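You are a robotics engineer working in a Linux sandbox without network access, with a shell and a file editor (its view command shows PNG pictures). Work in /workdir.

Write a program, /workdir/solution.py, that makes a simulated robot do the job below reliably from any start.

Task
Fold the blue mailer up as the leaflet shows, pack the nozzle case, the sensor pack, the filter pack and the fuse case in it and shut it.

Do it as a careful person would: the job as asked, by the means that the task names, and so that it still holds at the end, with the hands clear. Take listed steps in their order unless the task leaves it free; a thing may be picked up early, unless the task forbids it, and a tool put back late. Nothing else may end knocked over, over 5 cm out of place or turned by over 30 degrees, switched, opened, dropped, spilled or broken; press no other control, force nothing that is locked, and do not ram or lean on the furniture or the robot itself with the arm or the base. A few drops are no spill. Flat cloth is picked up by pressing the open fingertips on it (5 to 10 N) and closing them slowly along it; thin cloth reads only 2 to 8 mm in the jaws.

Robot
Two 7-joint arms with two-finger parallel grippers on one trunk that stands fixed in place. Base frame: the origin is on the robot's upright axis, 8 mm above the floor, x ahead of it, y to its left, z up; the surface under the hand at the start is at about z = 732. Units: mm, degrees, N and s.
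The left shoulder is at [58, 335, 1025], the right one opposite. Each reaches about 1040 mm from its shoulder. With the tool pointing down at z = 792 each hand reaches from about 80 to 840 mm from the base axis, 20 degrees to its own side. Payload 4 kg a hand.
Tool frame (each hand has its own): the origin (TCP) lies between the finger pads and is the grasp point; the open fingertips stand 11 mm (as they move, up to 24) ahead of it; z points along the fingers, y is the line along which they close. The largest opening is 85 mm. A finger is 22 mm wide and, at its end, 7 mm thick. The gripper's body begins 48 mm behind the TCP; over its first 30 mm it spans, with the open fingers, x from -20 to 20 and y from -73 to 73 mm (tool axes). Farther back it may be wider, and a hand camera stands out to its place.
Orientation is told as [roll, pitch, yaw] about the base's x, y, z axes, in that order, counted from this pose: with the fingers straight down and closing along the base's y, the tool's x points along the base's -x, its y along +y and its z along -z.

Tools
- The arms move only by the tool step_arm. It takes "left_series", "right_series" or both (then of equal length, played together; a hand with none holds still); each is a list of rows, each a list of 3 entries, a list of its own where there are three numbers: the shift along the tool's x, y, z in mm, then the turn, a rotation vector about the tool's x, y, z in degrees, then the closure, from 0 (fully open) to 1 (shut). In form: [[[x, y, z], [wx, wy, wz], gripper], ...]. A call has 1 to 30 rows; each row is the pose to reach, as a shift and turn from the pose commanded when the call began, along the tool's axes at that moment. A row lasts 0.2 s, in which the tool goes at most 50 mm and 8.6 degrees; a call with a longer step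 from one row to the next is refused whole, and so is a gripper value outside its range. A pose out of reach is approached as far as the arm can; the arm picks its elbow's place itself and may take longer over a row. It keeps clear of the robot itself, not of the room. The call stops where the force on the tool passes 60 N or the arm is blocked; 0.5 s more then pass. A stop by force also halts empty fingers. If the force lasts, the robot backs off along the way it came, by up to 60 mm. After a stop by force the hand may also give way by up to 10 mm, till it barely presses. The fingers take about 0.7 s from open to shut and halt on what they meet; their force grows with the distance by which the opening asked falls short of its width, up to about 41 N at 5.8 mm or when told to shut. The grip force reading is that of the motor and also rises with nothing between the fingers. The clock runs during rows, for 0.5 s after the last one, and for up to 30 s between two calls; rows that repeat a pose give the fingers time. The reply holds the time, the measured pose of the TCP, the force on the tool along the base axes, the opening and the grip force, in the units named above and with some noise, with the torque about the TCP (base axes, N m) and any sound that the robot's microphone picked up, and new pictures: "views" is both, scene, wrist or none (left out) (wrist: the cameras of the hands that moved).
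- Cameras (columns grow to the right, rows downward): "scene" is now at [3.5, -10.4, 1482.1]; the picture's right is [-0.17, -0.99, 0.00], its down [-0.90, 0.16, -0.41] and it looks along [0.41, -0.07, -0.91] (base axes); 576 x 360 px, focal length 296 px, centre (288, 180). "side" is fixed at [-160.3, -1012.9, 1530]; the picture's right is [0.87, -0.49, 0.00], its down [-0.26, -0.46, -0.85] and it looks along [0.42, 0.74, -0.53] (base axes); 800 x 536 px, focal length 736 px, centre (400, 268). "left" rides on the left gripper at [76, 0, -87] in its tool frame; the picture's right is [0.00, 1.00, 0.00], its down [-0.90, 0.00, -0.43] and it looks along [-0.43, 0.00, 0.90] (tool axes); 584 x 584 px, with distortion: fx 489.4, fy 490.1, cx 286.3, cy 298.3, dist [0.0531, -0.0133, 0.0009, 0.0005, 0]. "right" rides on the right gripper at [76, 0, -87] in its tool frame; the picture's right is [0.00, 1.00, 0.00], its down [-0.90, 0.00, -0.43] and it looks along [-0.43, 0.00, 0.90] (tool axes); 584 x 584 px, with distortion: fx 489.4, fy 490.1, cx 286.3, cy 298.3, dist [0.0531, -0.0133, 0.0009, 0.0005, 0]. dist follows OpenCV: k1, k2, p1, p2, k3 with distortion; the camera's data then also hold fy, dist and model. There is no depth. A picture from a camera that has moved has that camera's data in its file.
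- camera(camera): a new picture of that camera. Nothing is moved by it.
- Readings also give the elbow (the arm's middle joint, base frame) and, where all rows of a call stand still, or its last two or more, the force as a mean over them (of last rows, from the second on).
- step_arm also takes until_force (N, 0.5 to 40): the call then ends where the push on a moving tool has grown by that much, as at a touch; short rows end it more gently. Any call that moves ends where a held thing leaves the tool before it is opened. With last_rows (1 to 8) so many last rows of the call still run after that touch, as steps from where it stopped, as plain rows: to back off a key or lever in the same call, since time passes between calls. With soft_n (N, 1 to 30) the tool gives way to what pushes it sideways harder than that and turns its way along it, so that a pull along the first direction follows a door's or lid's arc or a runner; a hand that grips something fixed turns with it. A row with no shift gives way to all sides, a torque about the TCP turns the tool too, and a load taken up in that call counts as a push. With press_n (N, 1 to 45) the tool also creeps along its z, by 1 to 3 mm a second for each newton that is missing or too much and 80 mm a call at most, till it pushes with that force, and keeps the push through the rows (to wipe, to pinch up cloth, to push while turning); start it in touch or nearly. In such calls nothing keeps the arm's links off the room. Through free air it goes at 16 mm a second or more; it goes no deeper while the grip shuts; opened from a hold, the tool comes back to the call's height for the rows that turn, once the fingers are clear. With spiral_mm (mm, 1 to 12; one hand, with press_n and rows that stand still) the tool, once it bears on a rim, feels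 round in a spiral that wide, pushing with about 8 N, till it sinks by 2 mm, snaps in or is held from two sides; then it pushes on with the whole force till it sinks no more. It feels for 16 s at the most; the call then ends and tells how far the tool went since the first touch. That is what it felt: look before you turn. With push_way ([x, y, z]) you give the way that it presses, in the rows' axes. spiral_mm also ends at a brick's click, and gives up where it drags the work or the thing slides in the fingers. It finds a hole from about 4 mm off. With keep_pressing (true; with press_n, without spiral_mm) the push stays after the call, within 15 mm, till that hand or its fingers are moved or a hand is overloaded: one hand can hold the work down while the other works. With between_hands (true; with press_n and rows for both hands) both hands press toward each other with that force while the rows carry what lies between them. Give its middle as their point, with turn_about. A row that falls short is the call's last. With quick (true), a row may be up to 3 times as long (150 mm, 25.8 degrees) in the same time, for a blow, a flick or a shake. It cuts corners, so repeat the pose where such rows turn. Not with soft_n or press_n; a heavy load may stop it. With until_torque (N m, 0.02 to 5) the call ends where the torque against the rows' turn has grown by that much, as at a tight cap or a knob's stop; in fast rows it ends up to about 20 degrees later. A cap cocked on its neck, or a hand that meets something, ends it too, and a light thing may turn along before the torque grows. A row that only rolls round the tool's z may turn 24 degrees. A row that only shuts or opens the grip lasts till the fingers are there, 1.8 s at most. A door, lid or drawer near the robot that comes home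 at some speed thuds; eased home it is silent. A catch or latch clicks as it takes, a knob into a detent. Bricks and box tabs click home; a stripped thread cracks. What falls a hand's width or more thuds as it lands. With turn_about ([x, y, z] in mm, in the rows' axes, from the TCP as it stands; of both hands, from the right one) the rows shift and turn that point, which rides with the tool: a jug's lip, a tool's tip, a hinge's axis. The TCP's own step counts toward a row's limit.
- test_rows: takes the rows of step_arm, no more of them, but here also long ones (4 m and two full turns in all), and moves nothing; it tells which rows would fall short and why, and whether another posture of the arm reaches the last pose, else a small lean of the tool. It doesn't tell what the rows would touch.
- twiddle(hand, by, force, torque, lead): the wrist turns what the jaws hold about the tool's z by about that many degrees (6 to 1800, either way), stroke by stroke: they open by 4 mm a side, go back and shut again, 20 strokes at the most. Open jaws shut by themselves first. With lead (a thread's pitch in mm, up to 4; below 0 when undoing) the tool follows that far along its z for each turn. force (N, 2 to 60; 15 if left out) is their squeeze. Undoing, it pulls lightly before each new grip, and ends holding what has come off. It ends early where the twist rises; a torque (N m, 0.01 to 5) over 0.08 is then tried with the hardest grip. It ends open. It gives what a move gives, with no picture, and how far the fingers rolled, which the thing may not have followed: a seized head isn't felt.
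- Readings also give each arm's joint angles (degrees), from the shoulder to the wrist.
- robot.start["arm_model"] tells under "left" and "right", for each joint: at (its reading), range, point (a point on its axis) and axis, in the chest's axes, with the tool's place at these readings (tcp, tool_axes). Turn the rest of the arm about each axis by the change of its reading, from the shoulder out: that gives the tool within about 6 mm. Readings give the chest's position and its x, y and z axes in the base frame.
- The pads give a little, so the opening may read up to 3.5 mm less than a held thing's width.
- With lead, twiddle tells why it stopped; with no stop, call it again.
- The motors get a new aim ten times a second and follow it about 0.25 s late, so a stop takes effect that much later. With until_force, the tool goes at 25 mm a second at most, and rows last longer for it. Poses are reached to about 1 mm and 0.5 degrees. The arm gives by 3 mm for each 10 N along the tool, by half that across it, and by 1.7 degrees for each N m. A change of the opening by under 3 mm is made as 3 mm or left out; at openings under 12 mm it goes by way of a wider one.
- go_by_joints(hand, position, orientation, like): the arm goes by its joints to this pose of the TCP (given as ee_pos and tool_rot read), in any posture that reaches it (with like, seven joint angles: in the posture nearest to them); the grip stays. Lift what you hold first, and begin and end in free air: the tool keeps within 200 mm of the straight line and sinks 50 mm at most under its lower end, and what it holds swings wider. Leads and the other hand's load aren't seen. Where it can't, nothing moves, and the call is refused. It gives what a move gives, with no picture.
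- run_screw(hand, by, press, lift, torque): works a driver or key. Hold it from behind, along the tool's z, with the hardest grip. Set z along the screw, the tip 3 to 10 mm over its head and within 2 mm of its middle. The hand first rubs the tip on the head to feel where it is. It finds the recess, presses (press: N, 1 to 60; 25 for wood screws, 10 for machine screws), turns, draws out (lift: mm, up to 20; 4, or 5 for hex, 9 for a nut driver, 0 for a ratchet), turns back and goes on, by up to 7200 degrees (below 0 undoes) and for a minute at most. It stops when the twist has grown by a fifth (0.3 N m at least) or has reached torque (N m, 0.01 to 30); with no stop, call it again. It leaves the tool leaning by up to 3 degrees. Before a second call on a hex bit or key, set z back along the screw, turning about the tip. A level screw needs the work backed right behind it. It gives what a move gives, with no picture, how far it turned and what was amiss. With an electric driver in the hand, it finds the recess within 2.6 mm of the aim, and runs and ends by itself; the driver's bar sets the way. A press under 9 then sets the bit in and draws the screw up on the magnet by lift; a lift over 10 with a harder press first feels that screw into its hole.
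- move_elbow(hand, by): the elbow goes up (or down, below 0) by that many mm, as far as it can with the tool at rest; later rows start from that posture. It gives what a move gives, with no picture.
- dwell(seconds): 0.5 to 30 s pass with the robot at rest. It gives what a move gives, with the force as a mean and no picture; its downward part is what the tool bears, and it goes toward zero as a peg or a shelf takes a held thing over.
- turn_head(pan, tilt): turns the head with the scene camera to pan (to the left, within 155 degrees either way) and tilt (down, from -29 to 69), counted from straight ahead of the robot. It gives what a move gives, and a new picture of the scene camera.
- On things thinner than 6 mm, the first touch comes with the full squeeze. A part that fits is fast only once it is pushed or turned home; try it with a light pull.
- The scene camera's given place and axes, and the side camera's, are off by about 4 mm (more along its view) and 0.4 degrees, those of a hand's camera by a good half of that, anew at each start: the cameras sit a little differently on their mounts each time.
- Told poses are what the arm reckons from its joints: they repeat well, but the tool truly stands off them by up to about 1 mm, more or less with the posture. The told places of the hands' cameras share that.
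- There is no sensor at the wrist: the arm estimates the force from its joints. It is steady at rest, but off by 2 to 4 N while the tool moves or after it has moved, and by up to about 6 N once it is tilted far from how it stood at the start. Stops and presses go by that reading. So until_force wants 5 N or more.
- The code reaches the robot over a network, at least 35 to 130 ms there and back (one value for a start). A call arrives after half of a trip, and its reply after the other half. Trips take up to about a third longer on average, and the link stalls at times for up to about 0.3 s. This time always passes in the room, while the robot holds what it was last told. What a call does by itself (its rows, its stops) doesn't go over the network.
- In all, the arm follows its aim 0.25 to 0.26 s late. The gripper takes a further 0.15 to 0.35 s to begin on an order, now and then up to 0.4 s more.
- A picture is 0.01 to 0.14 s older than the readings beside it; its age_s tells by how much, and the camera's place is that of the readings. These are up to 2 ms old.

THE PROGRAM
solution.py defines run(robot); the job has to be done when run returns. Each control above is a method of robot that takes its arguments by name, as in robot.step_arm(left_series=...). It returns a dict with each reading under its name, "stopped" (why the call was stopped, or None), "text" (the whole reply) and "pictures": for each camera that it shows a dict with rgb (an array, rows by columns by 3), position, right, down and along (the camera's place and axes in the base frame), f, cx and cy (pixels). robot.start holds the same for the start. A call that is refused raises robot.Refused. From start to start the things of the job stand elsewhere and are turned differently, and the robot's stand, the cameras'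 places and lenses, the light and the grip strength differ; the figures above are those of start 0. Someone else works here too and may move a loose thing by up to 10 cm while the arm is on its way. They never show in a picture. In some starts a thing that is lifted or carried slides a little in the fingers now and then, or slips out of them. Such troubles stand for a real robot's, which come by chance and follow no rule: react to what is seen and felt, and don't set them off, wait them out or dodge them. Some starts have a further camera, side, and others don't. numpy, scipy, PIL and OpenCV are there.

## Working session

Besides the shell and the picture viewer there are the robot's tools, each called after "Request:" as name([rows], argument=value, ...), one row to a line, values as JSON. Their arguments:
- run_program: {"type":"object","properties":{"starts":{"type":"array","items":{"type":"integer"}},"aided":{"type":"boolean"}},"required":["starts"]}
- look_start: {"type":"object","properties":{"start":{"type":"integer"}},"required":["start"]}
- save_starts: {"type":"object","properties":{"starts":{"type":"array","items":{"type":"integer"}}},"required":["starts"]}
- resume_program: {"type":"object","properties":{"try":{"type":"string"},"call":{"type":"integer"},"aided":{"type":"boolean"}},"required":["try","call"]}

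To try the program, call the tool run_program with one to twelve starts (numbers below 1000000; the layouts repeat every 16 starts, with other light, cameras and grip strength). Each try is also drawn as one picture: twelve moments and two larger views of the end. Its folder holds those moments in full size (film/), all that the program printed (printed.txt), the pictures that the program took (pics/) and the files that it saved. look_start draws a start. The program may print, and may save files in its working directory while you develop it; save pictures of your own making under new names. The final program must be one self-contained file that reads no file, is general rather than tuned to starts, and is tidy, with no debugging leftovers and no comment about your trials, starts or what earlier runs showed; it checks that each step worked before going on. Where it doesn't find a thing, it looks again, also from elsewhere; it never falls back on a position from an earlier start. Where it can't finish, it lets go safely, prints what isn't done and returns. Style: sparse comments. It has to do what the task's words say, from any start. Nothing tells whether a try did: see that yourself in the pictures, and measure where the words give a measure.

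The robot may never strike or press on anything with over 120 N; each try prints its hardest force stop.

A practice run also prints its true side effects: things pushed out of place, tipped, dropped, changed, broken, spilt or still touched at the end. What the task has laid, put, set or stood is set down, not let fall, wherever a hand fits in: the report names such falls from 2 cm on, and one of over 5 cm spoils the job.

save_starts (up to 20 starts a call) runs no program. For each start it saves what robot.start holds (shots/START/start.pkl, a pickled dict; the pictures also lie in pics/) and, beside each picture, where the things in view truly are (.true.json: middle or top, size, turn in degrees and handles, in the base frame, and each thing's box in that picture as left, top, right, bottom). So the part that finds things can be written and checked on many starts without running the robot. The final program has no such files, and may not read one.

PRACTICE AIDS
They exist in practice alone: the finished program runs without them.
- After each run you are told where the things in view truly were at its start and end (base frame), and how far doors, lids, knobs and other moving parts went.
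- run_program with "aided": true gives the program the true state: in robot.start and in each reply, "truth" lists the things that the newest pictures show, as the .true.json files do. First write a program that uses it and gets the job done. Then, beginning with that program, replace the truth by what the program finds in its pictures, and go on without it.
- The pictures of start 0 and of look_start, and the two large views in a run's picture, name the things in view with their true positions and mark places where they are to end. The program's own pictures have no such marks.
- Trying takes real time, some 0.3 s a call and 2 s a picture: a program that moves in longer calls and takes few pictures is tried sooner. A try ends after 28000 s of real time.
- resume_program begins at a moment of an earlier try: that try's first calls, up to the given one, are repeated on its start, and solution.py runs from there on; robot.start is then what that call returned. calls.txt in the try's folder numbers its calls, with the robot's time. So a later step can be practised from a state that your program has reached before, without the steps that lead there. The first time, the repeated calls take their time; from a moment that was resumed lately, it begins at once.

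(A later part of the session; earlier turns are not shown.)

```bash
cd /workdir && cat p1_arms.py p6_lid.py
```

```text
"""Folds the blue mailer, packs the four spares in it and shuts it."""
import itertools
import re
from contextlib import suppress
from functools import partial

import cv2
import numpy as np
from scipy import ndimage, optimize
from scipy.spatial import cKDTree
from scipy.spatial.transform import Rotation

HANDS = ('left', 'right')
OTHER = {'left': 'right', 'right': 'left'}
SIDE = {'left': -1, 'right': 1}
X, Y, Z = np.eye(3)
DOWN = np.diag([-1., 1., -1.])
LOWEST_BEARING = {'left': -215, 'right': -145}
SHOULDER = np.array([58., 335.])


class Setback(Exception):
    """A step did not go as planned."""


def vec(*a):
    return np.array(a, float)


def cosd(a):
    return np.cos(np.radians(a))


def sind(a):
    return np.sin(np.radians(a))


def wrapped(a, period=360):
    return (a + period / 2) % period - period / 2


def turn(axis, degrees=1):
    return cv2.Rodrigues(np.radians(degrees) * np.asarray(axis, float))[0]


def grip_axes(camera_bearing, lean_x=0, lean_y=0):
    """Fingers down, the camera at the given bearing, then the wrist leant towards +x and +y."""
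    return turn(X, -lean_y) @ turn(Y, lean_x) @ turn(Z, camera_bearing - 180) @ DOWN


def stretch(hand, points):
    return np.linalg.norm(np.asarray(points)[..., :2] - SHOULDER * (1, -SIDE[hand]), axis=-1)


def tip_ahead(width):
    return np.sqrt(57.5 ** 2 - (width / 2 - 5.7) ** 2) - 33.2


class Pose:
    """A hand: the point between its fingertips, its axes and its opening."""

    def __init__(self, tip, R, w):
        self.tip, self.R, self.w = np.array(tip, float), R, float(w)

    @property
    def tcp(self):
        return self.tip - tip_ahead(self.w) * self.R[:, 2]

    def moved(self, shift):
        return Pose(self.tip + shift, self.R, self.w)

    def raised(self, dz):
        return self.moved(Z * dz)

    def opened(self, w):
        return Pose(self.tip, self.R, w)

    def turned(self, point, axis, degrees):
        T = turn(axis, degrees)
        return Pose(point + T @ (self.tip - point), T @ self.R, self.w)

    def angles(self, hand):
        """The lean as a level rotation vector, and the camera's bearing within the wrist's range."""
        z = self.R[:, 2]
        lean = np.cross(-Z, z)
        lean *= np.degrees(np.arccos(np.clip(-z[2], -1, 1))) / max(np.linalg.norm(lean), 1e-9)
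        x = turn(-lean) @ self.R[:, 0]
        low = LOWEST_BEARING[hand]
        return vec(lean[0], lean[1], (np.degrees(np.arctan2(x[1], x[0])) - low) % 360 + low)

    def towards(self, other, t, hand):
        a = self.angles(hand) * (1 - t) + other.angles(hand) * t
        return Pose(self.tip + (other.tip - self.tip) * t, turn([a[0], a[1], 0]) @ grip_axes(a[2]),
                    self.w + (other.w - self.w) * t)


class Frame:
    def __init__(self, origin, yaw):
        self.origin, self.yaw, self.R = np.array(origin, float), yaw, turn(Z, yaw)

    def at(self, *point):
        return self.origin + self.R @ vec(*point)

    def local(self, point):
        return self.R.T @ (point - self.origin)

    def put(self, pose):
        return Pose(self.at(*pose.tip), self.R @ pose.R, pose.w)

    def get(self, pose):
        return Pose(self.local(pose.tip), self.R.T @ pose.R, pose.w)

    def towards(self, other, t):
        return Frame(self.origin + (other.origin - self.origin) * t, self.yaw + wrapped(other.yaw - self.yaw) * t)


class Arms:
    """Moves the hands through poses and keeps track of what they were last told."""

    def __init__(self, robot):
        self.robot, self.last, self.clicks, self.carrier = robot, robot.start, 0, None
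        self.aim = {hand: self.measured(hand) for hand in HANDS}

    def measured(self, hand, w=None):
        R = Rotation.from_euler('xyz', self.last[hand + '_tool_rot'], degrees=True).as_matrix() @ DOWN
        w = np.clip(self.last[hand + '_grip_width'], 0, 85) if w is None else w
        return Pose(np.array(self.last[hand + '_ee_pos']) + tip_ahead(w) * R[:, 2], R, w)

    def load(self, hand):
        return self.last[hand + '_wrist_force'][2]

    def wait(self, seconds):
        self.last = self.robot.dwell(seconds=seconds)

    def settle(self, hand):
        """In free air a hand stands where it was told to, which tells its aim after a stop."""
        there = self.measured(hand, self.aim[hand].w)
        if np.linalg.norm(there.tip - self.aim[hand].tip) > 2.5 or np.abs(there.R - self.aim[hand].R).max() > 0.02:
            self.aim[hand] = there

    def row(self, hand, pose):
        aim = self.aim[hand]
        return [(aim.R.T @ (pose.tcp - aim.tcp)).tolist(),
                Rotation.from_matrix(aim.R.T @ pose.R).as_rotvec(degrees=True).tolist(),
                float(np.clip(1 - pose.w / 85, 0, 1))]

    def play(self, paths):
        for i in range(0, len(next(iter(paths.values()))), 30):
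            part = {hand: path[i:i + 30] for hand, path in paths.items()}
            self.last = self.robot.step_arm(**{hand + '_series': [self.row(hand, pose) for pose in path]
                                               for hand, path in part.items()})
            self.clicks += self.last['text'].count('click')
            self.aim.update({hand: path[-1] for hand, path in part.items()})
            stopped = self.last['stopped']
            if stopped or 'short by' in self.last['text']:
                self.aim.update({hand: self.measured(hand, self.aim[hand].w) for hand in (HANDS if stopped else part)})
                # Card that the fingers only pressed on also counts as a held thing.
                let_go = re.search(r'row (\d+).*left the tool', self.last['text'])
                if let_go and not self.carrier:
                    return self.go({hand: path[i + int(let_go[1]):] or path[-1:] for hand, path in paths.items()})
                miss = max(np.linalg.norm(self.aim[hand].tip - path[-1].tip) for hand, path in part.items())
                if stopped or miss > 8:
                    raise Setback(stopped or 'a pose is out of reach')

    def go(self, ways, speed=200):
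        """Takes one or both hands through lists of poses, in step with each other."""
        ways = {hand: [self.aim[hand]] + way for hand, way in ways.items()}
        paths = {hand: [] for hand in ways}
        for k in range(1, max(map(len, ways.values()))):
            legs = {hand: (way[min(k, len(way)) - 1], way[min(k, len(way) - 1)]) for hand, way in ways.items()}
            rows = int(np.ceil(max(max(np.linalg.norm(b.tip - a.tip) / min(36, speed * 0.2),
                                       np.linalg.norm(b.tcp - a.tcp) / 42,
                                       np.linalg.norm(b.angles(hand) - a.angles(hand)) / 7.5, 1)
                                   for hand, (a, b) in legs.items()) - 1e-6))
            for hand, (a, b) in legs.items():
                paths[hand] += [a.towards(b, (i + 1) / rows, hand) for i in range(rows)]
        self.play(paths)


LID = Crease([0, 56.5, 58.5], Z, -Y)
LID_DEPTH = 109.3


def lid_grip(x, lid, height, w=0, lean=0):
    """Jaws astride the lid, this far up from its crease, with the camera on the outer side."""
    return Pose(LID.point + x * X + height * LID.along(lid), turn(X, lid) @ grip_axes(180 * (x < 0), lean), w)


def flap_grip(lid, flap, w, height=124):
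    """Jaws astride the bent flap. The wrist leans outwards, which keeps the elbow away from the head."""
    return lid_grip(42, lid, height, w, 26).turned(LID.point + LID_DEPTH * LID.along(lid), X, flap)


def wing_push(side, lid, angle, lean=15):
    give = np.interp(angle, [0, 40, 110, 150], [0, 5, 5, 0]) * LID.along(lid + 90)
    crease = Crease(LID.point + 87 * side * X + 64 * LID.along(lid) + give, X * side, LID.along(lid + 90))
    R = turn(X, -12) @ grip_axes(90, side * np.interp(angle, [0, 90], [25, lean]),
                                 -np.interp(angle, [0, 90, 150], [0, 5, 12]))
    return Pose(crease.point + np.interp(angle, [0, 60], [33, 36]) * crease.along(angle)
                + np.interp(angle, [0, 45, 90], [12.5, 10, 7]) * crease.behind(angle), R, 0)


def lid_push(lid, inset, lean, w):
    """Jaws astride the flap's crease, the far fingertip on the lid this far from it."""
    R = turn(X, lean) @ grip_axes(0)
    return Pose(LID.face(lid, LID_DEPTH - inset) - w / 2 * LID.behind(lean), R, w)


class Lid(Sides):
    """Bends the wings and the flap, fills the box and shuts it."""

    def lid_slope(self):
        return self.state['lid'] + self.state['back'] - 90

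    def push_wing(self, hand, fold, lean):
        side = SIDE[hand]
        push = partial(wing_push, side, self.lid_slope(), lean=lean)
        self.move(hand, [push(-25).moved(vec(90 * side, 10, 100)), push(-25).moved(50 * side * X), push(-25)])
        self.move(hand, [push(a) for a in range(-20, fold + 1, 15)], 80)
        self.wait(3)
        self.move(hand, [push(a) for a in range(fold - 10, 44, -15)] + [push(45).moved(vec(70 * side, 0, 100))])
        self.state[hand + ' wing'] = 88

    def bend_wing(self, hand):
        side, other, lid = SIDE[hand], OTHER[hand], self.lid_slope()
        grip, to_lid = lid_grip(-22 * side, -12, 98), LID.along(lid) - LID.along(-12)
        astride, half, grip = grip.moved(160 * to_lid).opened(55), grip.moved(115 * to_lid), grip.moved(70 * to_lid)
        above = Pose(astride.tip + 85 * LID.along(-12), turn(X, 12) @ grip.R, 55)
        self.move(hand, [wing_push(side, lid, -25).moved(vec(90 * side, 10, 100))])
        self.approach(other, above)
        self.move(other, [astride, half.opened(30), grip.opened(10), grip, grip, grip])
        if not self.holds(other):
            raise Setback('the fingers have missed the lid')
        self.look({'lid': range(-36, -7, 4), 'flap': (0, 10)})
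        self.push_wing(hand, 160, 15)
        self.move(other, [grip.opened(20)] * 3 + [half.opened(55), above])

    def wing_is_bent(self, hand):
        self.inspect(*({side + ' wing': range(0, 111, 5)} for side in (hand, OTHER[hand])))
        return self.state[hand + ' wing'] > 88

    def hold_box(self, hand):
        side = SIDE[hand]
        R = grip_axes(90 - 90 * side, 25 * side)
        self.hold(hand, Pose(vec(99.5 * side, -5, 60) + 4 * R[:, 0], R, 60), 35)

    def release_box(self, hand):
        free = self.frame.get(self.measured(hand))
        self.move(hand, [free.raised(3), free.raised(70)], 100)

    def bend_flap(self):
        astride = flap_grip(-12, 0, 40).moved(150 * (LID.along(self.lid_slope()) - LID.along(-12)))
        self.hold_box('left')
        self.move('right', [astride.moved(vec(30, 0, 60)), astride] + [flap_grip(-27, 8, w) for w in (15, 0, 0, 0, 0)])
        self.move('right', [flap_grip(-26 - flap / 8, flap, 0) for flap in range(12, 97, 6)])
        self.wait(2)
        self.move('right', [flap_grip(-36, 80, 10), flap_grip(-32, 60, 20), flap_grip(-27, 45, 40),
                            flap_grip(-27, 45, 40, 190)])
        self.state['flap'] = 50
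        self.release_box('left')

    def flap_is_bent(self):
        self.inspect({'flap': range(0, 91, 6), 'lid': range(-40, 1, 5)})
        return self.state['flap'] > 38

    def spread_packs(self, hand):
        """Parts the two end packs with the backs of the fingers, to leave room for those in the middle."""
        middle = Pose([*BOX_MIDDLE, 9], OVERLOOK.R, 0)
        self.travel(hand, self.frame.put(OVERLOOK))
        self.approach(hand, middle.raised(70))
        self.move(hand, [middle.raised(70)] * 3 + [middle])
        self.move(hand, [middle.opened(w) for w in (20, 30, 38, 46, 52, 58, 58, 58, 58, 45, 45)]
                  + [middle.opened(45).raised(70)])

    def slide(self, hand, name):
        """How far a held pack sits off the middle of the pads, as its label tells."""
        jaws = self.measured(hand)
        seen = labelled_packs(self.views[hand], self.state, jaws.tip[2] - GRIP_HEIGHT - 1)
        return min([(doubt, (pack.origin - jaws.tip) @ jaws.R[:, 0]) for doubt, found, pack in seen
                    if found == name and np.linalg.norm(pack.origin - jaws.tip) < 22], default=(0, 0))[1]

    def pick_squarely(self, name):
        """Grips a pack as it is to go into the box, setting it down elsewhere first if it lies awkwardly."""
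        for _ in range(3):
            hand, grip = self.pick(name)
            if -grip.R[2, 2] > cosd(2) and abs(grip.w - self.packs[name].size[1 - SPOTS[name][1]]) < 5:
                return hand, grip
            self.set_aside(name, grip)
        raise Setback(f'the {name} cannot be gripped squarely')

    def lower_in(self, name, hand, width):
        """Carries the held pack over the side wall and down to its spot."""
        x, y = SPOTS[name][0]

        def through(*points):
            return [self.frame.put(Pose(point, OVERLOOK.R, width)) for point in points]

        self.look_again()
        short = min(y, CLEAR_OF_LID)
        self.carry(name, self.way_out(hand) + self.lane(hand, x) + through((x, short, HIGH_LANE)), 200)
        self.look_again()
        slide, z = self.slide(hand, name), CARD + GRIP_HEIGHT + 0.3
        self.carry(name, through((x, short + slide, HIGH_LANE), (x, short + slide, HIGH_LANE - 40),
                                 (x, y + slide, z + 22), (x, y + slide, z + 8)), 100)
        self.carry(name, through((x, y + slide, z)), 25)
        if self.frame.get(self.measured(hand)).tip[2] > z + 12:
            raise Setback(f'something lies under the {name}')

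    def put_in(self, name):
        (x, y), lengthwise = SPOTS[name]
        hand, grip = self.pick_squarely(name)
        try:
            self.lower_in(name, hand, grip.w)
        except Setback:
            if self.carrier:
                self.set_aside(name, grip)
            # A pack that has slipped out just above its spot lies where it should.
            if np.linalg.norm(self.at(hand).tip - (x, y, 0)) > 40:
                raise
        self.carrier, free = None, self.at(hand).opened(grip.w + 8)
        above = free.moved(vec(0, min(CLEAR_OF_LID - y, 0), HIGH_LANE - free.tip[2]))
        self.move(hand, [free] * 4 + [free.raised(max(31 - free.tip[2], 0)), above], 100)
        yaw = self.state['yaw'] + 90 * (not lengthwise)
        self.packs[name] = Pack(self.frame.at(x, y, CARD / 2), yaw, self.packs[name].size)
        inside = self.packed | {name}
        if inside == {other for other in SPOTS if not SPOTS[other][1]}:
            self.spread_packs(hand)
        self.move(hand, [OVERLOOK] * 2)
        self.look()
        seen = self.packs_in(self.views[hand], inside)
        self.packs.update(seen)
        self.packed |= inside & seen.keys()
        self.move(hand, [Pose([160 * SIDE[hand], -40, 200], OVERLOOK.R, 85)])

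    def lies_well(self, name):
        """Whether a pack is in the box and leaves room for the other packs, the wings and the flap."""
        corners = np.array([self.frame.local(corner)[:2] for corner in self.packs[name].corners()])
        spot = vec(*SPOTS[name][0])
        inwards = (spot - corners.mean(0)) @ np.sign(spot - BOX_MIDDLE)
        return inwards < 8 and (corners > (-85, -48)).all() and (corners < (85, 58)).all()

    def missing(self, last):
        names = list(PACKS)
        return [name for name in names[:names.index(last) + 1] if name not in self.packed]

    def pack(self, name):
        if missing := self.missing(name):
            self.put_in(missing[0])

    def is_packed(self, name):
        self.inspect()
        self.packed = set(filter(self.lies_well, self.packed))
        return not self.missing(name)

    def tuck_flap(self):
        """One finger pushes the lid over while the other bends the flap, so that it passes inside the front wall."""
        first = min(self.lid_slope(), 50)
        start = lid_push(first, 10, -12, 70).moved(12 * LID.behind(first))
        swing = [start.moved(65 * LID.along(-12)), start]
        swing += [lid_push(lid, 10, -12, 70) for lid in np.linspace(first, 50, 10)]
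        self.move('right', swing[:2])
        free = vec(*self.last['right_wrist_force'])
        for begin, end in ((2, 10), (10, 11), (11, 12)):
            self.move('right', swing[begin:end], 80)
            if np.linalg.norm(self.last['right_wrist_force'] - free) > 8:
                self.move('right', swing[:end][::-1], 80)
                raise Setback('a wing has caught on a side wall')
        self.move('right', [lid_push(50, 10, -12, w) for w in (64, 58, 52, 47, 42, 42, 42)])
        way = [(51, 22, 4, 42), (53, 37, 12, 42), (57, 45, 17, 42), (62, 46, 19, 42), (67, 45, 20, 42),
               (74, 40, 18, 42), (79, 36, 12, 50), (83, 34, 5, 60), (86, 32, 0, 64)]
        self.move('right', [lid_push(*stop) for stop in way], 40)
        self.wait(2)
        self.move('right', [self.at('right').raised(50)], 100)
        self.state.update(lid=82, flap=96)
        self.look({'lid': range(-30, 91, 6), 'flap': (45, 60, 100)})

    def shut(self):
        for hand in HANDS:
            if self.state['lid'] < 20 and not self.wing_is_bent(hand):
                self.hold_box(OTHER[hand])
                self.push_wing(hand, 115, 45)
                self.release_box(OTHER[hand])
                self.inspect()
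        self.hold_box('left')
        if self.state['lid'] < 68:
            self.tuck_flap()
        if self.state['lid'] < 68:
            raise Setback('the flap has missed the inside of the front wall')
        top = Pose([0, -35, 58], grip_axes(0), 0)
        self.move('right', [top.raised(55)] * 4)
        self.move('right', [top.raised(5)], 40)
        self.press({'right': top}, 12)
        self.wait(4)
        gap = self.frame.local(self.measured('right').tip)[2] - top.tip[2]
        self.move('right', [top.raised(100)])
        self.state.update(lid=min(91.5 - 0.6 * gap, 90), flap=90)
        self.release_box('left')

    def is_shut(self):
        self.inspect({'lid': range(-30, 91, 4), 'flap': (45, 60, 90)})
        return self.state['lid'] + self.state['back'] > 176
```

```bash
cd /workdir && sed -n 1,400p p4_job.py
```

```text
HOME_POSTURE = [-35, 20, -25, 100, 10, 62, 0]
ROUGH_TABLE_HEIGHT = 735.
NEAR_REACH, FAR_REACH = 272, 700
# Heights of the fingertips: on a pack, carrying it over other packs, over the walls, and clear of the lid.
GRIP_HEIGHT, LOW_LANE, HIGH_LANE, CRUISE = 6, 30, 78, 230
BESIDE, CLEAR_OF_LID = 200, 4
OVERLOOK = Pose([0, -20, 110], grip_axes(-90), 85)
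BLANK_MIDDLE = 55
# Where a hand looks for packs: how far ahead and aside, the bearing of its camera and its lean.
LOOKOUTS = ((540, 240, -90, -22), (400, 250, 90, 0), (560, 280, 90, 0), (540, 240, 90, -22), (460, 460, 90, 0))


class Bench(Arms):
    """The arms at work on the mailer: what is known of it, and moves in its frame."""

    def __init__(self, robot):
        super().__init__(robot)
        self.state = {**dict.fromkeys(PANELS, 0.), 'x': 0., 'y': 0., 'z': ROUGH_TABLE_HEIGHT, 'yaw': 0.}
        self.casts, self.views, self.packs, self.folds = {}, {}, {}, {}
        self.locked, self.packed = set(), set()
        self.backdrop = np.False_
        self.top = self.taken = self.goal = self.facing = self.front_hand = None

    @property
    def frame(self):
        return mailer_frame(self.state)

    def believe(self, place):
        self.state.update(x=place.origin[0], y=place.origin[1], yaw=place.yaw)

    def at(self, hand):
        return self.frame.get(self.aim[hand])

    def move(self, hand, poses, speed=200):
        self.go({hand: [self.frame.put(pose) for pose in poses]}, speed)

    def obstacles(self, but=None):
        raised = [corners for corners in panel_corners(self.state) if corners[:, 2].max() > self.state['z'] + 8]
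        return raised + [pack.corners() for name, pack in self.packs.items() if name != but]

    def travel(self, hand, pose):
        """Goes straight to a pose, or over the top of the mailer where that is in the way."""
        now, obstacles = self.aim[hand], self.obstacles()
        if all(clearance(now.towards(pose, t, hand), obstacles) > 2 for t in np.linspace(0.05, 1, 20)):
            self.go({hand: [pose]})
        else:
            self.go({hand: [end.raised(self.state['z'] + CRUISE - end.tip[2]) for end in (now, pose)] + [pose]})

    def view(self, camera):
        picture = self.robot.camera(camera=camera)['pictures'][camera]
        cast = self.casts.setdefault(camera, colour_cast(camera, picture['rgb']))
        hands = {hand: self.measured(hand) for hand in HANDS}
        self.views[camera] = View(camera, picture, cast, hands, np.False_ if camera in HANDS else self.backdrop)
        return self.views[camera]

    def look(self, *searches):
        """Finds the mailer anew. Each search names creases that may have changed, with angles to try."""
        views = [self.view(camera) for camera in ('scene', *HANDS)]
        found = [fitted(views, self.state, searches)]
        # The erected box looks much the same from behind.
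        yaws = self.state['yaw'] + (np.arange(-75, 76, 5) if len(self.locked) == 2 else np.arange(-180, 180, 5))
        reshaped = [{**self.state, name: angle}
                    for choices in searches for name, angles in choices.items() for angle in angles[::4]]
        for limit, guesses in ((0.02, [self.state]), (0.1, reshaped)):
            if min(misfit(views[0], state) for state in found) > limit:
                found += [fitted(views, best_place(views[0], guess, yaws), searches) for guess in guesses]
        self.state = max(found, key=lambda state: support(views, state) + 200 * (state is found[0]))

    def look_again(self):
        before = self.frame
        self.look()
        if np.abs(rectangle(self.frame, 200, 110) - rectangle(before, 200, 110)).max() > 8:
            raise Setback('the mailer has moved')

    def approach(self, hand, pose):
        """Comes to a pose above the work and makes sure that the mailer still lies there."""
        self.move(hand, [pose])
        if misfit(self.view('scene'), self.state) > 0.04:
            self.look_again()

    def packs_in(self, view, wanted=()):
        def possible(point):
            in_reach = min(stretch(hand, point) for hand in HANDS) < FAR_REACH + 150
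            return ROOM.read(self.top & ~self.taken, point) and in_reach and not view.on_hand(point + 16 * Z)

        return find_packs(view, self.state, possible, wanted)

    def inspect(self, *searches):
        """Looks the mailer and the table over with both hands out of the way."""
        self.stand_by()
        self.look(*searches)
        scene = self.views['scene']
        if misfit(scene, self.state) > 0.15:
            raise Setback('the mailer does not look as expected')
        for name, pack in self.packs_in(scene).items():
            known = self.packs.setdefault(name, pack)
            gone = sampled(scene.table, scene.project(known.at(0, 0, 16), self.state)[None, None])[0, 0]
            if gone and np.linalg.norm(pack.origin - known.origin) < 130:
                self.packs[name] = pack

    def go_home(self, hand):
        self.last = self.robot.go_by_joints(hand=hand, position=[400, -470 * SIDE[hand], 990], orientation=[0, 0, 180],
                                            like=HOME_POSTURE)
        self.aim[hand] = self.measured(hand, self.aim[hand].w)

    def station(self, hand):
        """Above the mailer on the hand's own side, with its camera looking at it."""
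        side = SIDE[hand]
        middle = vec(np.clip(self.state['x'] - 10, 370, 560), np.clip(self.frame.at(0, BLANK_MIDDLE, 0)[1], -130, 130),
                     self.state['z'])
        return Pose(middle + vec(0, -160 * side, CRUISE), grip_axes(-80 * side, 0, -8 * side), 85)

    def stand_by(self):
        """Takes the hands to their stations, and rights an arm whose wrist or elbow has swung over."""
        self.go({hand: [self.station(hand)] for hand in HANDS})
        for hand in HANDS:
            if np.abs(np.subtract(self.last[hand + '_joint angles'], HOME_POSTURE)[:6]).max() > 70:
                self.go({hand: [self.aim[hand].moved(vec(0, -250 * SIDE[hand], 20))]})
                self.go_home(hand)
                self.go({hand: [self.station(hand)]})
            self.settle(hand)

    def holds(self, hand):
        return self.last[hand + '_grip_width'] > self.aim[hand].w + 1.4

    def lower_pack(self, hand):
        aim = self.aim[hand]
        rows = [self.row(hand, aim.raised(z)) for z in np.linspace(0, self.state['z'] + GRIP_HEIGHT - aim.tip[2], 10)]
        self.last = self.robot.step_arm(**{hand + '_series': rows}, until_force=8)
        self.aim[hand], self.carrier = self.measured(hand, aim.w), None

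    def withdraw(self):
        """Lets go of whatever the hands hold or press, and draws them up."""
        if self.carrier:
            self.lower_pack(self.carrier)
        for hand in sorted(HANDS, key=lambda hand: -self.aim[hand].tip[2]):
            width = min(self.measured(hand).w + 16, 85) if self.holds(hand) else self.aim[hand].w
            for _ in range(3):
                free = self.measured(hand).opened(width)
                rise = np.clip(self.state['z'] + CRUISE - free.tip[2], 0, 110)
                with suppress(Setback, self.robot.Refused):
                    self.go({hand: [free] * 4 + [free.moved((Z - free.R[:, 2]) * rise / 2)]}, 80)
                    break

    def feel(self, hand, pose):
        """Lets the fingertips down on the surface at pose, and tells how high they then stand."""
        self.move(hand, [pose.raised(6)])
        for depth in (4, 7, 10):
            self.move(hand, [pose.raised(-depth)], 25)
            height = self.frame.local(self.measured(hand, pose.w).tip)[2]
            if height > pose.tip[2] - depth + 1.8:
                return height
        raise Setback('the fingers feel no surface')

    def press(self, poses, force):
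        """Presses the fingertips of one or both hands down; the poses are those of the first touch."""
        self.go({hand: [self.frame.put(pose.raised(5))] for hand, pose in poses.items()})
        free = {hand: self.load(hand) for hand in poses}
        depth = dict.fromkeys(poses, 0.4 * force)
        for _ in range(4):
            self.go({hand: [self.frame.put(pose.raised(-depth[hand]))] for hand, pose in poses.items()}, 30)
            missing = {hand: force + free[hand] - self.load(hand) for hand in poses}
            if max(missing.values()) < 4:
                return
            depth = {hand: depth[hand] + min(6, 0.4 * missing[hand]) for hand in poses}
        raise Setback('the fingers find nothing to press on')

    def hold(self, hand, pose, force=38):
        self.approach(hand, pose.raised(80))
        self.press({hand: pose}, force)
        self.look_again()


class Handling(Bench):
    """Finds, grips and carries the packs."""

    def sight(self, camera, name):
        seen = self.packs_in(self.view(camera), [name])
        self.packs.update(seen)
        return name in seen

    def hand_for(self, name):
        return 'left' if self.packs[name].origin[1] > 0 else 'right'

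    def search(self, name, first='left'):
        """Looks for a pack round the mailer, in it and over both ends of the table."""
        self.stand_by()
        self.look()
        for hand in (first, OTHER[first]):
            side, station = SIDE[hand], self.station(hand)
            outward = [Pose([x, -y * side, self.state['z'] + 270], grip_axes(bearing * side, lean), 85)
                       for x, y, bearing, lean in LOOKOUTS]
            inside = [self.frame.put(OVERLOOK)] if len(self.locked) == 2 else []
            for pose in [station] + inside + outward:
                self.travel(hand, pose)
                if self.sight(hand, name):
                    return self.travel(hand, station)
            self.travel(hand, station)
        if not self.sight('scene', name):
            raise Setback(f'the {name} is nowhere to be seen')

    def relocate(self, name, hand, near):
        self.travel(hand, near.raised(self.state['z'] + CRUISE - near.tip[2]).opened(85))
        if not self.sight(hand, name):
            self.search(name, hand)

    def grasp(self, name):
        """Open jaws round a pack, if they fit then as it is to be packed, and its width between them."""
        pack, hand, obstacles = self.packs[name], self.hand_for(name), self.obstacles(but=name)
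        side, leaflet = SIDE[hand], np.minimum(ROOM.distances(self.taken), 50)
        away = pack.origin[:2] - SHOULDER * (1, -side)
        reach = np.linalg.norm(away)
        lean = np.interp(reach, [NEAR_REACH - 135, NEAR_REACH, FAR_REACH, FAR_REACH + 135], [-27, 0, 0, 30])
        # The wrist cannot turn its camera through the bearing of its own shoulder.
        shoulder = np.degrees(np.arctan2(away[1] * side, -away[0])) % 360
        for lengthwise, gap in itertools.product((SPOTS[name][1], not SPOTS[name][1]), (16, 7)):
            turns = wrapped(-side * pack.yaw + 90 * lengthwise + 45, 180) - 45 + vec(0, -180, 180)
            width = pack.size[1 - lengthwise]
            poses = [Pose(pack.at(0, 0, GRIP_HEIGHT - CARD / 2), grip_axes(-side * b), min(width + gap, 85))
                     for b in turns if max(shoulder - 340, -205) < b < min(shoulder - 25, 140)]
            for pose in sorted(poses, key=lambda pose: -ROOM.read(leaflet, pose.tip + 80 * pose.R[:, 0])):
                pose = pose.turned(pose.tip, vec(away[1], -away[0], 0) / reach, lean)
                if min(clearance(pose.raised(z), obstacles) for z in (0, 50, 100)) > 2.5:
                    return pose, width
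        return None

    def pull_clear(self, name):
        """Draws a hemmed-in pack away from its neighbours with a fingertip."""
        pack, hand, obstacles = self.packs[name], self.hand_for(name), self.obstacles(but=name)
        away = (pack.origin - edge_points(obstacles)) * (1, 1, 0)
        away = (away / (np.linalg.norm(away, axis=1, keepdims=True) + 5) ** 5).sum(0)
        away *= 40 / np.linalg.norm(away)
        bearings = (90, 0, -90) if abs(pack.origin[1]) > 200 else (180, 90, 0, -90)
        touches = [Pose(pack.at(0, 0, pack.size[2]) + away / 8, grip_axes(b * SIDE[hand]), 0) for b in bearings]
        touch = max(touches, key=lambda pose: min(clearance(pose.raised(z), obstacles) for z in (0, 80)))
        self.relocate(name, hand, touch)
        if np.linalg.norm(self.packs[name].origin - pack.origin) > 6 or not clearance(touch, obstacles):
            return
        self.go({hand: [touch.raised(80), touch.raised(8)]}, 80)
        self.press({hand: self.frame.get(touch)}, 10)
        self.go({hand: [self.aim[hand].moved(away)]}, 30)
        self.go({hand: [self.aim[hand].raised(90)]})
        self.packs[name] = Pack(pack.origin + 0.8 * away, pack.yaw, pack.size)
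        self.go({hand: [self.aim[hand].opened(85)] * 4})
        self.look()
        self.sight(hand, name)

    def pick(self, name):
        """Comes down on a pack in stages, looking again at each, and grips it."""
        height, hand = 100, self.hand_for(name)
        for _ in range(10):
            if hand != self.hand_for(name):
                self.travel(hand, self.station(hand))
            before, hand, grasp = self.packs[name], self.hand_for(name), self.grasp(name)
            if grasp is None:
                self.pull_clear(name)
                height = 100
                continue
            wide, width = grasp
            if not height:
                break
            self.travel(hand, wide.raised(height).opened(85) if height == 100 else wide.raised(height))
            if not self.sight(hand, name):
                self.relocate(name, hand, wide)
            moved = np.linalg.norm(self.packs[name].origin - before.origin)
            height = 100 if moved > 25 else 0 if height < 100 and moved < 6 else 35
        else:
            raise Setback(f'the fingers cannot get at the {name}')
        self.travel(hand, wide.raised(25))
        self.go({hand: [wide.raised(25)] * 2 + [wide]}, 80)
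        self.go({hand: [wide.opened(width - 3)] * 4})
        if not self.holds(hand) or abs(self.measured(hand).w - width) > 3:
            raise Setback(f'the fingers have missed the {name}')
        self.packed.discard(name)
        self.carrier = hand
        return hand, self.aim[hand]

    def carry(self, name, poses, speed=150):
        hand, pack = self.carrier, self.packs[name]
        try:
            self.go({hand: poses}, speed)
        finally:
            self.packs[name] = Pack([*self.aim[hand].tip[:2], self.state['z']], pack.yaw, pack.size)
            if not self.holds(hand):
                self.carrier = None
        if not self.carrier:
            raise Setback(f'the {name} has slipped out of the fingers')

    def lane(self, hand, x):
        """Leads a held pack from beside the box to above it, passing in front of the wing."""
        beside = BESIDE * SIDE[hand]
        return [self.frame.put(Pose([along, OVERLOOK.tip[1], height], OVERLOOK.R, self.aim[hand].w))
                for along, height in ((beside, LOW_LANE), (beside, HIGH_LANE), (x, HIGH_LANE))]

    def way_out(self, hand):
        """Leads a held pack to just above the open table, over the mailer's walls if need be."""
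        now, (x, y, _) = self.aim[hand], self.at(hand).tip
        low = now.raised(self.state['z'] + LOW_LANE - now.tip[2])
        if not self.state['front'] or abs(now.tip[1] - self.state['y']) > BESIDE - 5:
            return [low]
        if self.locked and abs(y) < 57:
            above = Pose(self.frame.at(x, min(y, CLEAR_OF_LID), HIGH_LANE), now.R, now.w)
            return [max(low, now, key=lambda pose: pose.tip[2]), above] + self.lane(hand, x)[::-1]
        beside = low.moved(Y * (self.state['y'] - BESIDE * SIDE[hand] - now.tip[1]))
        return [low.raised(HIGH_LANE - LOW_LANE), beside.raised(HIGH_LANE - LOW_LANE), beside]


class Setup(Handling):
    """Finds everything, makes room and brings the mailer to where both hands can fold it."""

    def survey(self):
        self.backdrop = np.False_
        for hand in HANDS:
            self.go_home(hand)
        for pan, tilt in ((0, 58), (25, 58), (-25, 58), (0, 45)):
            self.robot.turn_head(pan=pan, tilt=tilt)
            view = self.view('scene')
            rough = best_place(view, self.state, range(0, 360, 6))
            self.state = refined([view], rough, {'x': 20, 'y': 20, 'z': 12, 'yaw': 6})
            if misfit(view, self.state) < 0.06:
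                break
        else:
            raise Setback('the flat mailer is not in sight')
        mailer = ndimage.binary_dilation(filled(view.card.shape, view.outlines(self.state)), iterations=5)
        self.backdrop = ndimage.binary_dilation(view.card & ~mailer, iterations=3)
        self.calibrate(view)
        self.top, self.taken = table_map(view, self.state)
        self.packs = self.packs_in(view)
        self.inspect()
        for name in PACKS:
            if name not in self.packs:
                self.search(name)
        self.plan_places()

    def calibrate(self, scene):
        """Learns how the cameras sit from views of the blank, and the table's height by touch."""
        views, middle = [scene], np.clip(self.frame.at(0, BLANK_MIDDLE, 0), (400, -110, 0), (530, 110, 2000))
        for bearing, offset in ((-170, (-110, 120, 230)), (0, (60, 120, 230)), (90, (0, 140, 270))):
            self.go({hand: [Pose(middle + offset * vec(1, -side, 1), grip_axes(-bearing * side), 85)]
                     for hand, side in SIDE.items()})
            self.wait(0.5)
            views += [self.view(hand) for hand in HANDS]
        mounts = {(view.camera, i): (4 if i < 3 else 0.4) * (0.55 if view.camera in HANDS else 1)
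                  for view in views for i in range(6)}
        loose, unfixed = {**mounts, 'x': 20, 'y': 20, 'yaw': 5}, dict.fromkeys(mounts, 0.)
        state = refined(views, {**self.state, **unfixed}, {**loose, 'z': 12})
        if max(misfit(view, state) for view in views) > 0.04:
            raise Setback('the views of the blank disagree')
        self.state, heights = state, []
        for hand, pose in self.drag_poses(0).items():
            self.approach(hand, pose.raised(40))
            heights.append(self.feel(hand, pose) - CARD)
            self.approach(hand, pose.raised(40))
        self.state = refined(views, {**state, **unfixed, 'z': state['z'] + max(heights)}, loose)

    def plan_places(self):
        """Where the mailer is to lie: sideways on for its long walls, then with its lid to the back."""
        x, y = ROOM.grid[..., 0], ROOM.grid[..., 1]
        edge = x[self.top & (np.abs(y) < 10)].min()
        leaflet = x[self.taken & (np.abs(y) < 330) & (x > edge + 250)].min(initial=2000)
        yaw = 0 if abs(wrapped(self.state['yaw'])) < 90 else 180
        self.goal = Frame([max(min(460, leaflet - 255), edge + 125), -BLANK_MIDDLE * cosd(yaw), self.state['z']], yaw)
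        self.facing = Frame([max(min(445, leaflet - 240), edge + 90), 0, self.state['z']], -90)
        self.front_hand = 'left' if yaw else 'right'

    def at_goal(self, place):
        shift = self.goal.origin - place.origin
        return -14 < shift[0] < 32 and abs(shift[1]) < 35 and abs(wrapped(self.goal.yaw - place.yaw)) < 8

    def stroke(self, place, lost=0):
        """The blank's places along the next drag, away from the leaflet first; lost is the fingers' slip."""
        now, goal = (Frame(frame.at(0, BLANK_MIDDLE, 0), frame.yaw) for frame in (place, self.goal))
        if goal.origin[0] < now.origin[0] - 20:
            goal = Frame([goal.origin[0], *now.origin[1:]], now.yaw)
        elif abs(wrapped(goal.yaw - now.yaw)) > 50:
            goal = now.towards(goal, 0.5)
        length = np.linalg.norm(rectangle(goal, 130, 130) - rectangle(now, 130, 130), axis=1).mean()
        middles = [now.towards(goal, t) for t in np.linspace(0, 1 + lost / length + lost / 100, 9)]
        return [Frame(middle.at(0, -BLANK_MIDDLE, 0), middle.yaw) for middle in middles]

    def drag_poses(self, angle):
        middle = Frame(self.frame.at(0, BLANK_MIDDLE, 0), angle)
        return {hand: self.frame.get(middle.put(Pose([0, -92 * side, CARD], grip_axes(-70 * side), 85)))
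                for hand, side in SIDE.items()}

    def drag_blank(self):
        places = self.stroke(self.frame, 10)
        poses = self.drag_poses((places[0].yaw - places[-1].yaw) / 2)
        self.go({hand: [self.frame.put(pose.raised(40))] for hand, pose in poses.items()})
        self.approach('left', poses['left'].raised(40))
        self.press(poses, 15)
        self.go({hand: [place.put(self.at(hand)) for place in places[1:]] for hand in HANDS}, 30)
        self.go({hand: [self.aim[hand].raised(40)] for hand in HANDS}, 100)
        self.believe(self.stroke(self.frame)[-1])

    def lead_mailer(self):
        """Takes the mailer by its front wall and slides it to its place."""
        hand, start = self.front_hand, self.frame
```

Request:
run_program(starts=[124,125,126,127,128,129,130,131,132,133,134,135])

```text
start 124: the program ran to its end; ended at 852 s after 515 calls; force stops 0; side effects: none; picture: runs/095_start124/film.png
truly, at the start (base frame, mm): blue mailer middle [523.0, 98.0, 734.0], turned 107.0 degrees; nozzle case middle [352.0, 352.0, 741.0], turned 169.0 degrees; blue mailer inside top [520.0, 96.0, 736.0], turned 107.0 degrees; sensor pack middle [491.0, 456.0, 741.0], turned 135.0 degrees; filter pack middle [368.0, -182.0, 741.0], turned -10.0 degrees; fuse case middle [450.0, -196.0, 741.0], turned -168.0 degrees; blue mailer right inner wall middle [469.0, 280.0, 734.0], turned to 0.0 degrees (shut 90.0, open 0.0); blue mailer right wall top middle [478.0, 250.0, 734.0], turned to 0.0 degrees (shut 90.0, open 0.0); blue mailer left lid wing middle [392.0, -54.0, 734.0], turned to 0.0 degrees (shut 90.0, open 0.0); blue mailer right outer wall middle [487.0, 219.0, 734.0], turned to -0.0 degrees (shut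 90.0, open 0.0); blue mailer lid middle [362.0, 49.0, 734.0], turned to -0.0 degrees (shut 90.0, open 0.0); blue mailer right front ear middle [569.0, 236.0, 734.0], turned to -0.0 degrees (shut 90.0, open 0.0); blue mailer left back ear middle [477.0, -41.0, 734.0], turned to 0.0 degrees (shut 90.0, open 0.0); blue mailer tuck flap middle [286.0, 27.0, 734.0], turned to -0.0 degrees (shut 90.0, open 0.0); blue mailer back wall middle [442.0, 73.0, 734.0], turned to -0.0 degrees (shut 90.0, open 0.0); blue mailer right back ear middle [409.0, 188.0, 734.0], turned to 0.0 degrees (shut 90.0, open 0.0)
truly, at the end (base frame, mm): blue mailer middle [438.0, -5.0, 734.0], turned -91.0 degrees; nozzle case middle [439.0, 53.0, 744.0], turned 0.0 degrees; blue mailer inside top [442.0, -5.0, 736.0], turned -91.0 degrees; sensor pack middle [438.0, -68.0, 744.0], turned -1.0 degrees; filter pack middle [463.0, -9.0, 744.0], turned 89.0 degrees; fuse case middle [420.0, -9.0, 744.0], turned -91.0 degrees; blue mailer right wall top middle [437.0, -100.0, 791.0], turned to 92.8 degrees (shut 90.0, open 0.0); blue mailer left wall top middle [439.0, 90.0, 791.0], turned to 91.0 degrees (shut 90.0, open 0.0); blue mailer left lid wing middle [440.0, 81.0, 768.0], turned to 91.5 degrees (shut 90.0, open 0.0); blue mailer right lid wing middle [438.0, -91.0, 768.0], turned to 93.6 degrees (shut 90.0, open 0.0); blue mailer right outer wall middle [437.0, -104.0, 763.0], turned to 89.5 degrees (shut 90.0, open 0.0); blue mailer left outer wall middle [439.0, 93.0, 763.0], turned to 89.5 degrees (shut 90.0, open 0.0); blue mailer left inner wall middle [439.0, 86.0, 763.0], turned to 88.3 degrees (shut 90.0, open 0.0); blue mailer right inner wall middle [437.0, -97.0, 763.0],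 turned to 86.5 degrees (shut 90.0, open 0.0); blue mailer left front ear middle [407.0, 90.0, 762.0], turned to 89.5 degrees (shut 90.0, open 0.0); blue mailer right front ear middle [405.0, -100.0, 762.0], turned to 89.5 degrees (shut 90.0, open 0.0)
truly, parts that move: blue mailer right inner wall turns from 90 (shut) to 0 (open) degrees: 0 at the start, -0.6 to 104.1 on the way, 86.5 at the end; blue mailer right wall top turns from 90 (shut) to 0 (open) degrees: 0 at the start, -0.8 to 98.4 on the way, 92.8 at the end; blue mailer left lid wing turns from 90 (shut) to 0 (open) degrees: 0 at the start, 0 to 159.7 on the way, 91.5 at the end; blue mailer right outer wall turns from 90 (shut) to 0 (open) degrees: -0 at the start, -0 to 90.5 on the way, 89.5 at the end; blue mailer lid turns from 90 (shut) to 0 (open) degrees: -0 at the start, -67.1 to 91.5 on the way, 91.5 at the end; blue mailer right front ear turns from 90 (shut) to 0 (open) degrees: -0 at the start, -19.3 to 161.8 on the way, 89.5 at the end; blue mailer left back ear turns from 90 (shut) to 0 (open) degrees: 0 at the start, -62.7 to 160.3 on the way, 89.5 at the end; blue mailer tuck flap turns from 90 (shut) to 0 (open) degrees: -0 at the start, -0 to 95.7 on the way, 88 at the end
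Setback: the fingers find nothing to press on
The mailer is folded, packed and shut.

start 125: the program ran to its end; ended at 711 s after 468 calls; force stops 0; side effects: none; picture: runs/095_start125/film.png
truly, at the start (base frame, mm): blue mailer middle [507.0, 91.0, 738.0], turned -179.0 degrees; nozzle case middle [687.0, 251.0, 745.0], turned -117.0 degrees; blue mailer inside top [507.0, 87.0, 740.0], turned -179.0 degrees; sensor pack middle [491.0, 280.0, 745.0], turned -47.0 degrees; filter pack middle [645.0, -293.0, 745.0], turned -80.0 degrees; fuse case middle [362.0, -270.0, 745.0], turned 20.0 degrees; blue mailer tuck flap middle [512.0, -157.0, 738.0], turned to -0.0 degrees (shut 90.0, open 0.0); blue mailer lid middle [510.0, -77.0, 738.0], turned to -0.0 degrees (shut 90.0, open 0.0); blue mailer left lid wing middle [618.0, -76.0, 738.0], turned to 0.0 degrees (shut 90.0, open 0.0); blue mailer right lid wing middle [402.0, -80.0, 738.0], turned to 0.0 degrees (shut 90.0, open 0.0); blue mailer front wall middle [505.0, 176.0, 738.0], turned to 0.0 degrees (shut 90.0, open 0.0); blue mailer back wall middle [508.0, 6.0, 738.0], turned to -0.0 degrees (shut 90.0, open 0.0); blue mailer right front ear middle [385.0, 173.0, 738.0], turned to -0.0 degrees (shut 90.0, open 0.0); blue mailer left back ear middle [628.0, 10.0, 738.0], turned to 0.0 degrees (shut 90.0, open 0.0); blue mailer right back ear middle [389.0, 5.0, 738.0], turned to 0.0 degrees (shut 90.0, open 0.0); blue mailer left front ear middle [625.0, 178.0, 738.0], turned to -0.0 degrees (shut 90.0, open 0.0)
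truly, at the end (base frame, mm): blue mailer middle [448.0, -6.0, 738.0], turned -90.0 degrees; nozzle case middle [452.0, 52.0, 748.0], turned -180.0 degrees; blue mailer inside top [452.0, -6.0, 740.0], turned -90.0 degrees; sensor pack middle [451.0, -69.0, 748.0], turned 180.0 degrees; filter pack middle [473.0, -11.0, 748.0], turned 90.0 degrees; fuse case middle [430.0, -11.0, 748.0], turned 90.0 degrees; blue mailer left wall top middle [448.0, 89.0, 795.0], turned to 91.9 degrees (shut 90.0, open 0.0); blue mailer right wall top middle [448.0, -102.0, 795.0], turned to 93.1 degrees (shut 90.0, open 0.0); blue mailer left lid wing middle [448.0, 79.0, 772.0], turned to 94.1 degrees (shut 90.0, open 0.0); blue mailer right lid wing middle [448.0, -92.0, 772.0], turned to 94.6 degrees (shut 90.0, open 0.0); blue mailer left outer wall middle [448.0, 92.0, 767.0], turned to 89.5 degrees (shut 90.0, open 0.0); blue mailer right outer wall middle [448.0, -105.0, 767.0], turned to 89.5 degrees (shut 90.0, open 0.0); blue mailer left inner wall middle [448.0, 85.0, 767.0], turned to 87.4 degrees (shut 90.0, open 0.0); blue mailer right inner wall middle [448.0, -98.0, 767.0], turned to 86.2 degrees (shut 90.0, open 0.0); blue mailer left front ear middle [416.0, 89.0, 766.0], turned to 89.6 degrees (shut 90.0, open 0.0); blue mailer right front ear middle [416.0, -102.0, 766.0], turned to 89.5 degrees (shut 90.0, open 0.0)
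truly, parts that move: blue mailer tuck flap turns from 90 (shut) to 0 (open) degrees: -0 at the start, -0 to 95 on the way, 88 at the end; blue mailer lid turns from 90 (shut) to 0 (open) degrees: -0 at the start, -63 to 91.5 on the way, 91.5 at the end; blue mailer left lid wing turns from 90 (shut) to 0 (open) degrees: 0 at the start, 0 to 165.3 on the way, 94.1 at the end; blue mailer right lid wing turns from 90 (shut) to 0 (open) degrees: 0 at the start, 0 to 165.8 on the way, 94.6 at the end; blue mailer front wall turns from 90 (shut) to 0 (open) degrees: 0 at the start, 0 to 144 on the way, 89.4 at the end; blue mailer back wall turns from 90 (shut) to 0 (open) degrees: -0 at the start, -0 to 153.3 on the way, 90.9 at the end; blue mailer right front ear turns from 90 (shut) to 0 (open) degrees: -0 at the start, -21.4 to 163 on the way, 89.5 at the end; blue mailer left back ear turns from 90 (shut) to 0 (open) degrees: 0 at the start, -52.5 to 160.4 on the way, 89.5 at the end
The mailer is folded, packed and shut.

start 126: the program ran to its end; ended at 749 s after 502 calls; force stops 0; side effects: none; picture: runs/095_start126/film.png
truly, at the start (base frame, mm): blue mailer middle [544.0, 34.0, 748.0], turned -101.0 degrees; nozzle case middle [778.0, 274.0, 754.0], turned -15.0 degrees; blue mailer inside top [548.0, 34.0, 749.0], turned -101.0 degrees; sensor pack middle [649.0, 326.0, 755.0], turned -52.0 degrees; filter pack middle [415.0, -312.0, 754.0], turned 150.0 degrees; fuse case middle [515.0, -245.0, 754.0], turned -119.0 degrees; blue mailer right inner wall middle [509.0, -152.0, 748.0], turned to 0.0 degrees (shut 90.0, open 0.0); blue mailer right wall top middle [514.0, -122.0, 748.0], turned to 0.0 degrees (shut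 90.0, open 0.0); blue mailer right outer wall middle [520.0, -90.0, 748.0], turned to -0.0 degrees (shut 90.0, open 0.0); blue mailer right back ear middle [604.0, -99.0, 748.0], turned to 0.0 degrees (shut 90.0, open 0.0); blue mailer right front ear middle [440.0, -68.0, 748.0], turned to -0.0 degrees (shut 90.0, open 0.0); blue mailer left front ear middle [485.0, 168.0, 748.0], turned to -0.0 degrees (shut 90.0, open 0.0); blue mailer left wall top middle [574.0, 190.0, 748.0], turned to 0.0 degrees (shut 90.0, open 0.0); blue mailer left inner wall middle [580.0, 221.0, 748.0], turned to 0.0 degrees (shut 90.0, open 0.0); blue mailer left outer wall middle [568.0, 159.0, 748.0], turned to -0.0 degrees (shut 90.0, open 0.0); blue mailer right lid wing middle [690.0, -103.0, 748.0], turned to 0.0 degrees (shut 90.0, open 0.0)
truly, at the end (base frame, mm): blue mailer middle [465.0, 1.0, 748.0], turned -91.0 degrees; nozzle case middle [469.0, 60.0, 757.0], turned -180.0 degrees; blue mailer inside top [469.0, 1.0, 749.0], turned -91.0 degrees; sensor pack middle [465.0, -60.0, 758.0], turned 179.0 degrees; filter pack middle [490.0, -2.0, 757.0], turned -90.0 degrees; fuse case middle [448.0, -2.0, 757.0], turned 90.0 degrees; blue mailer left wall top middle [466.0, 96.0, 805.0], turned to 91.2 degrees (shut 90.0, open 0.0); blue mailer right wall top middle [464.0, -94.0, 805.0], turned to 93.0 degrees (shut 90.0, open 0.0); blue mailer right lid wing middle [465.0, -84.0, 782.0], turned to 94.1 degrees (shut 90.0, open 0.0); blue mailer left lid wing middle [466.0, 86.0, 782.0], turned to 97.2 degrees (shut 90.0, open 0.0); blue mailer left outer wall middle [466.0, 100.0, 777.0], turned to 89.5 degrees (shut 90.0, open 0.0); blue mailer right outer wall middle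 [464.0, -97.0, 777.0], turned to 89.5 degrees (shut 90.0, open 0.0); blue mailer left inner wall middle [466.0, 93.0, 777.0], turned to 88.1 degrees (shut 90.0, open 0.0); blue mailer right inner wall middle [464.0, -90.0, 777.0], turned to 86.3 degrees (shut 90.0, open 0.0); blue mailer left front ear middle [434.0, 97.0, 775.0], turned to 89.5 degrees (shut 90.0, open 0.0); blue mailer right front ear middle [432.0, -94.0, 775.0], turned to 89.5 degrees (shut 90.0, open 0.0)
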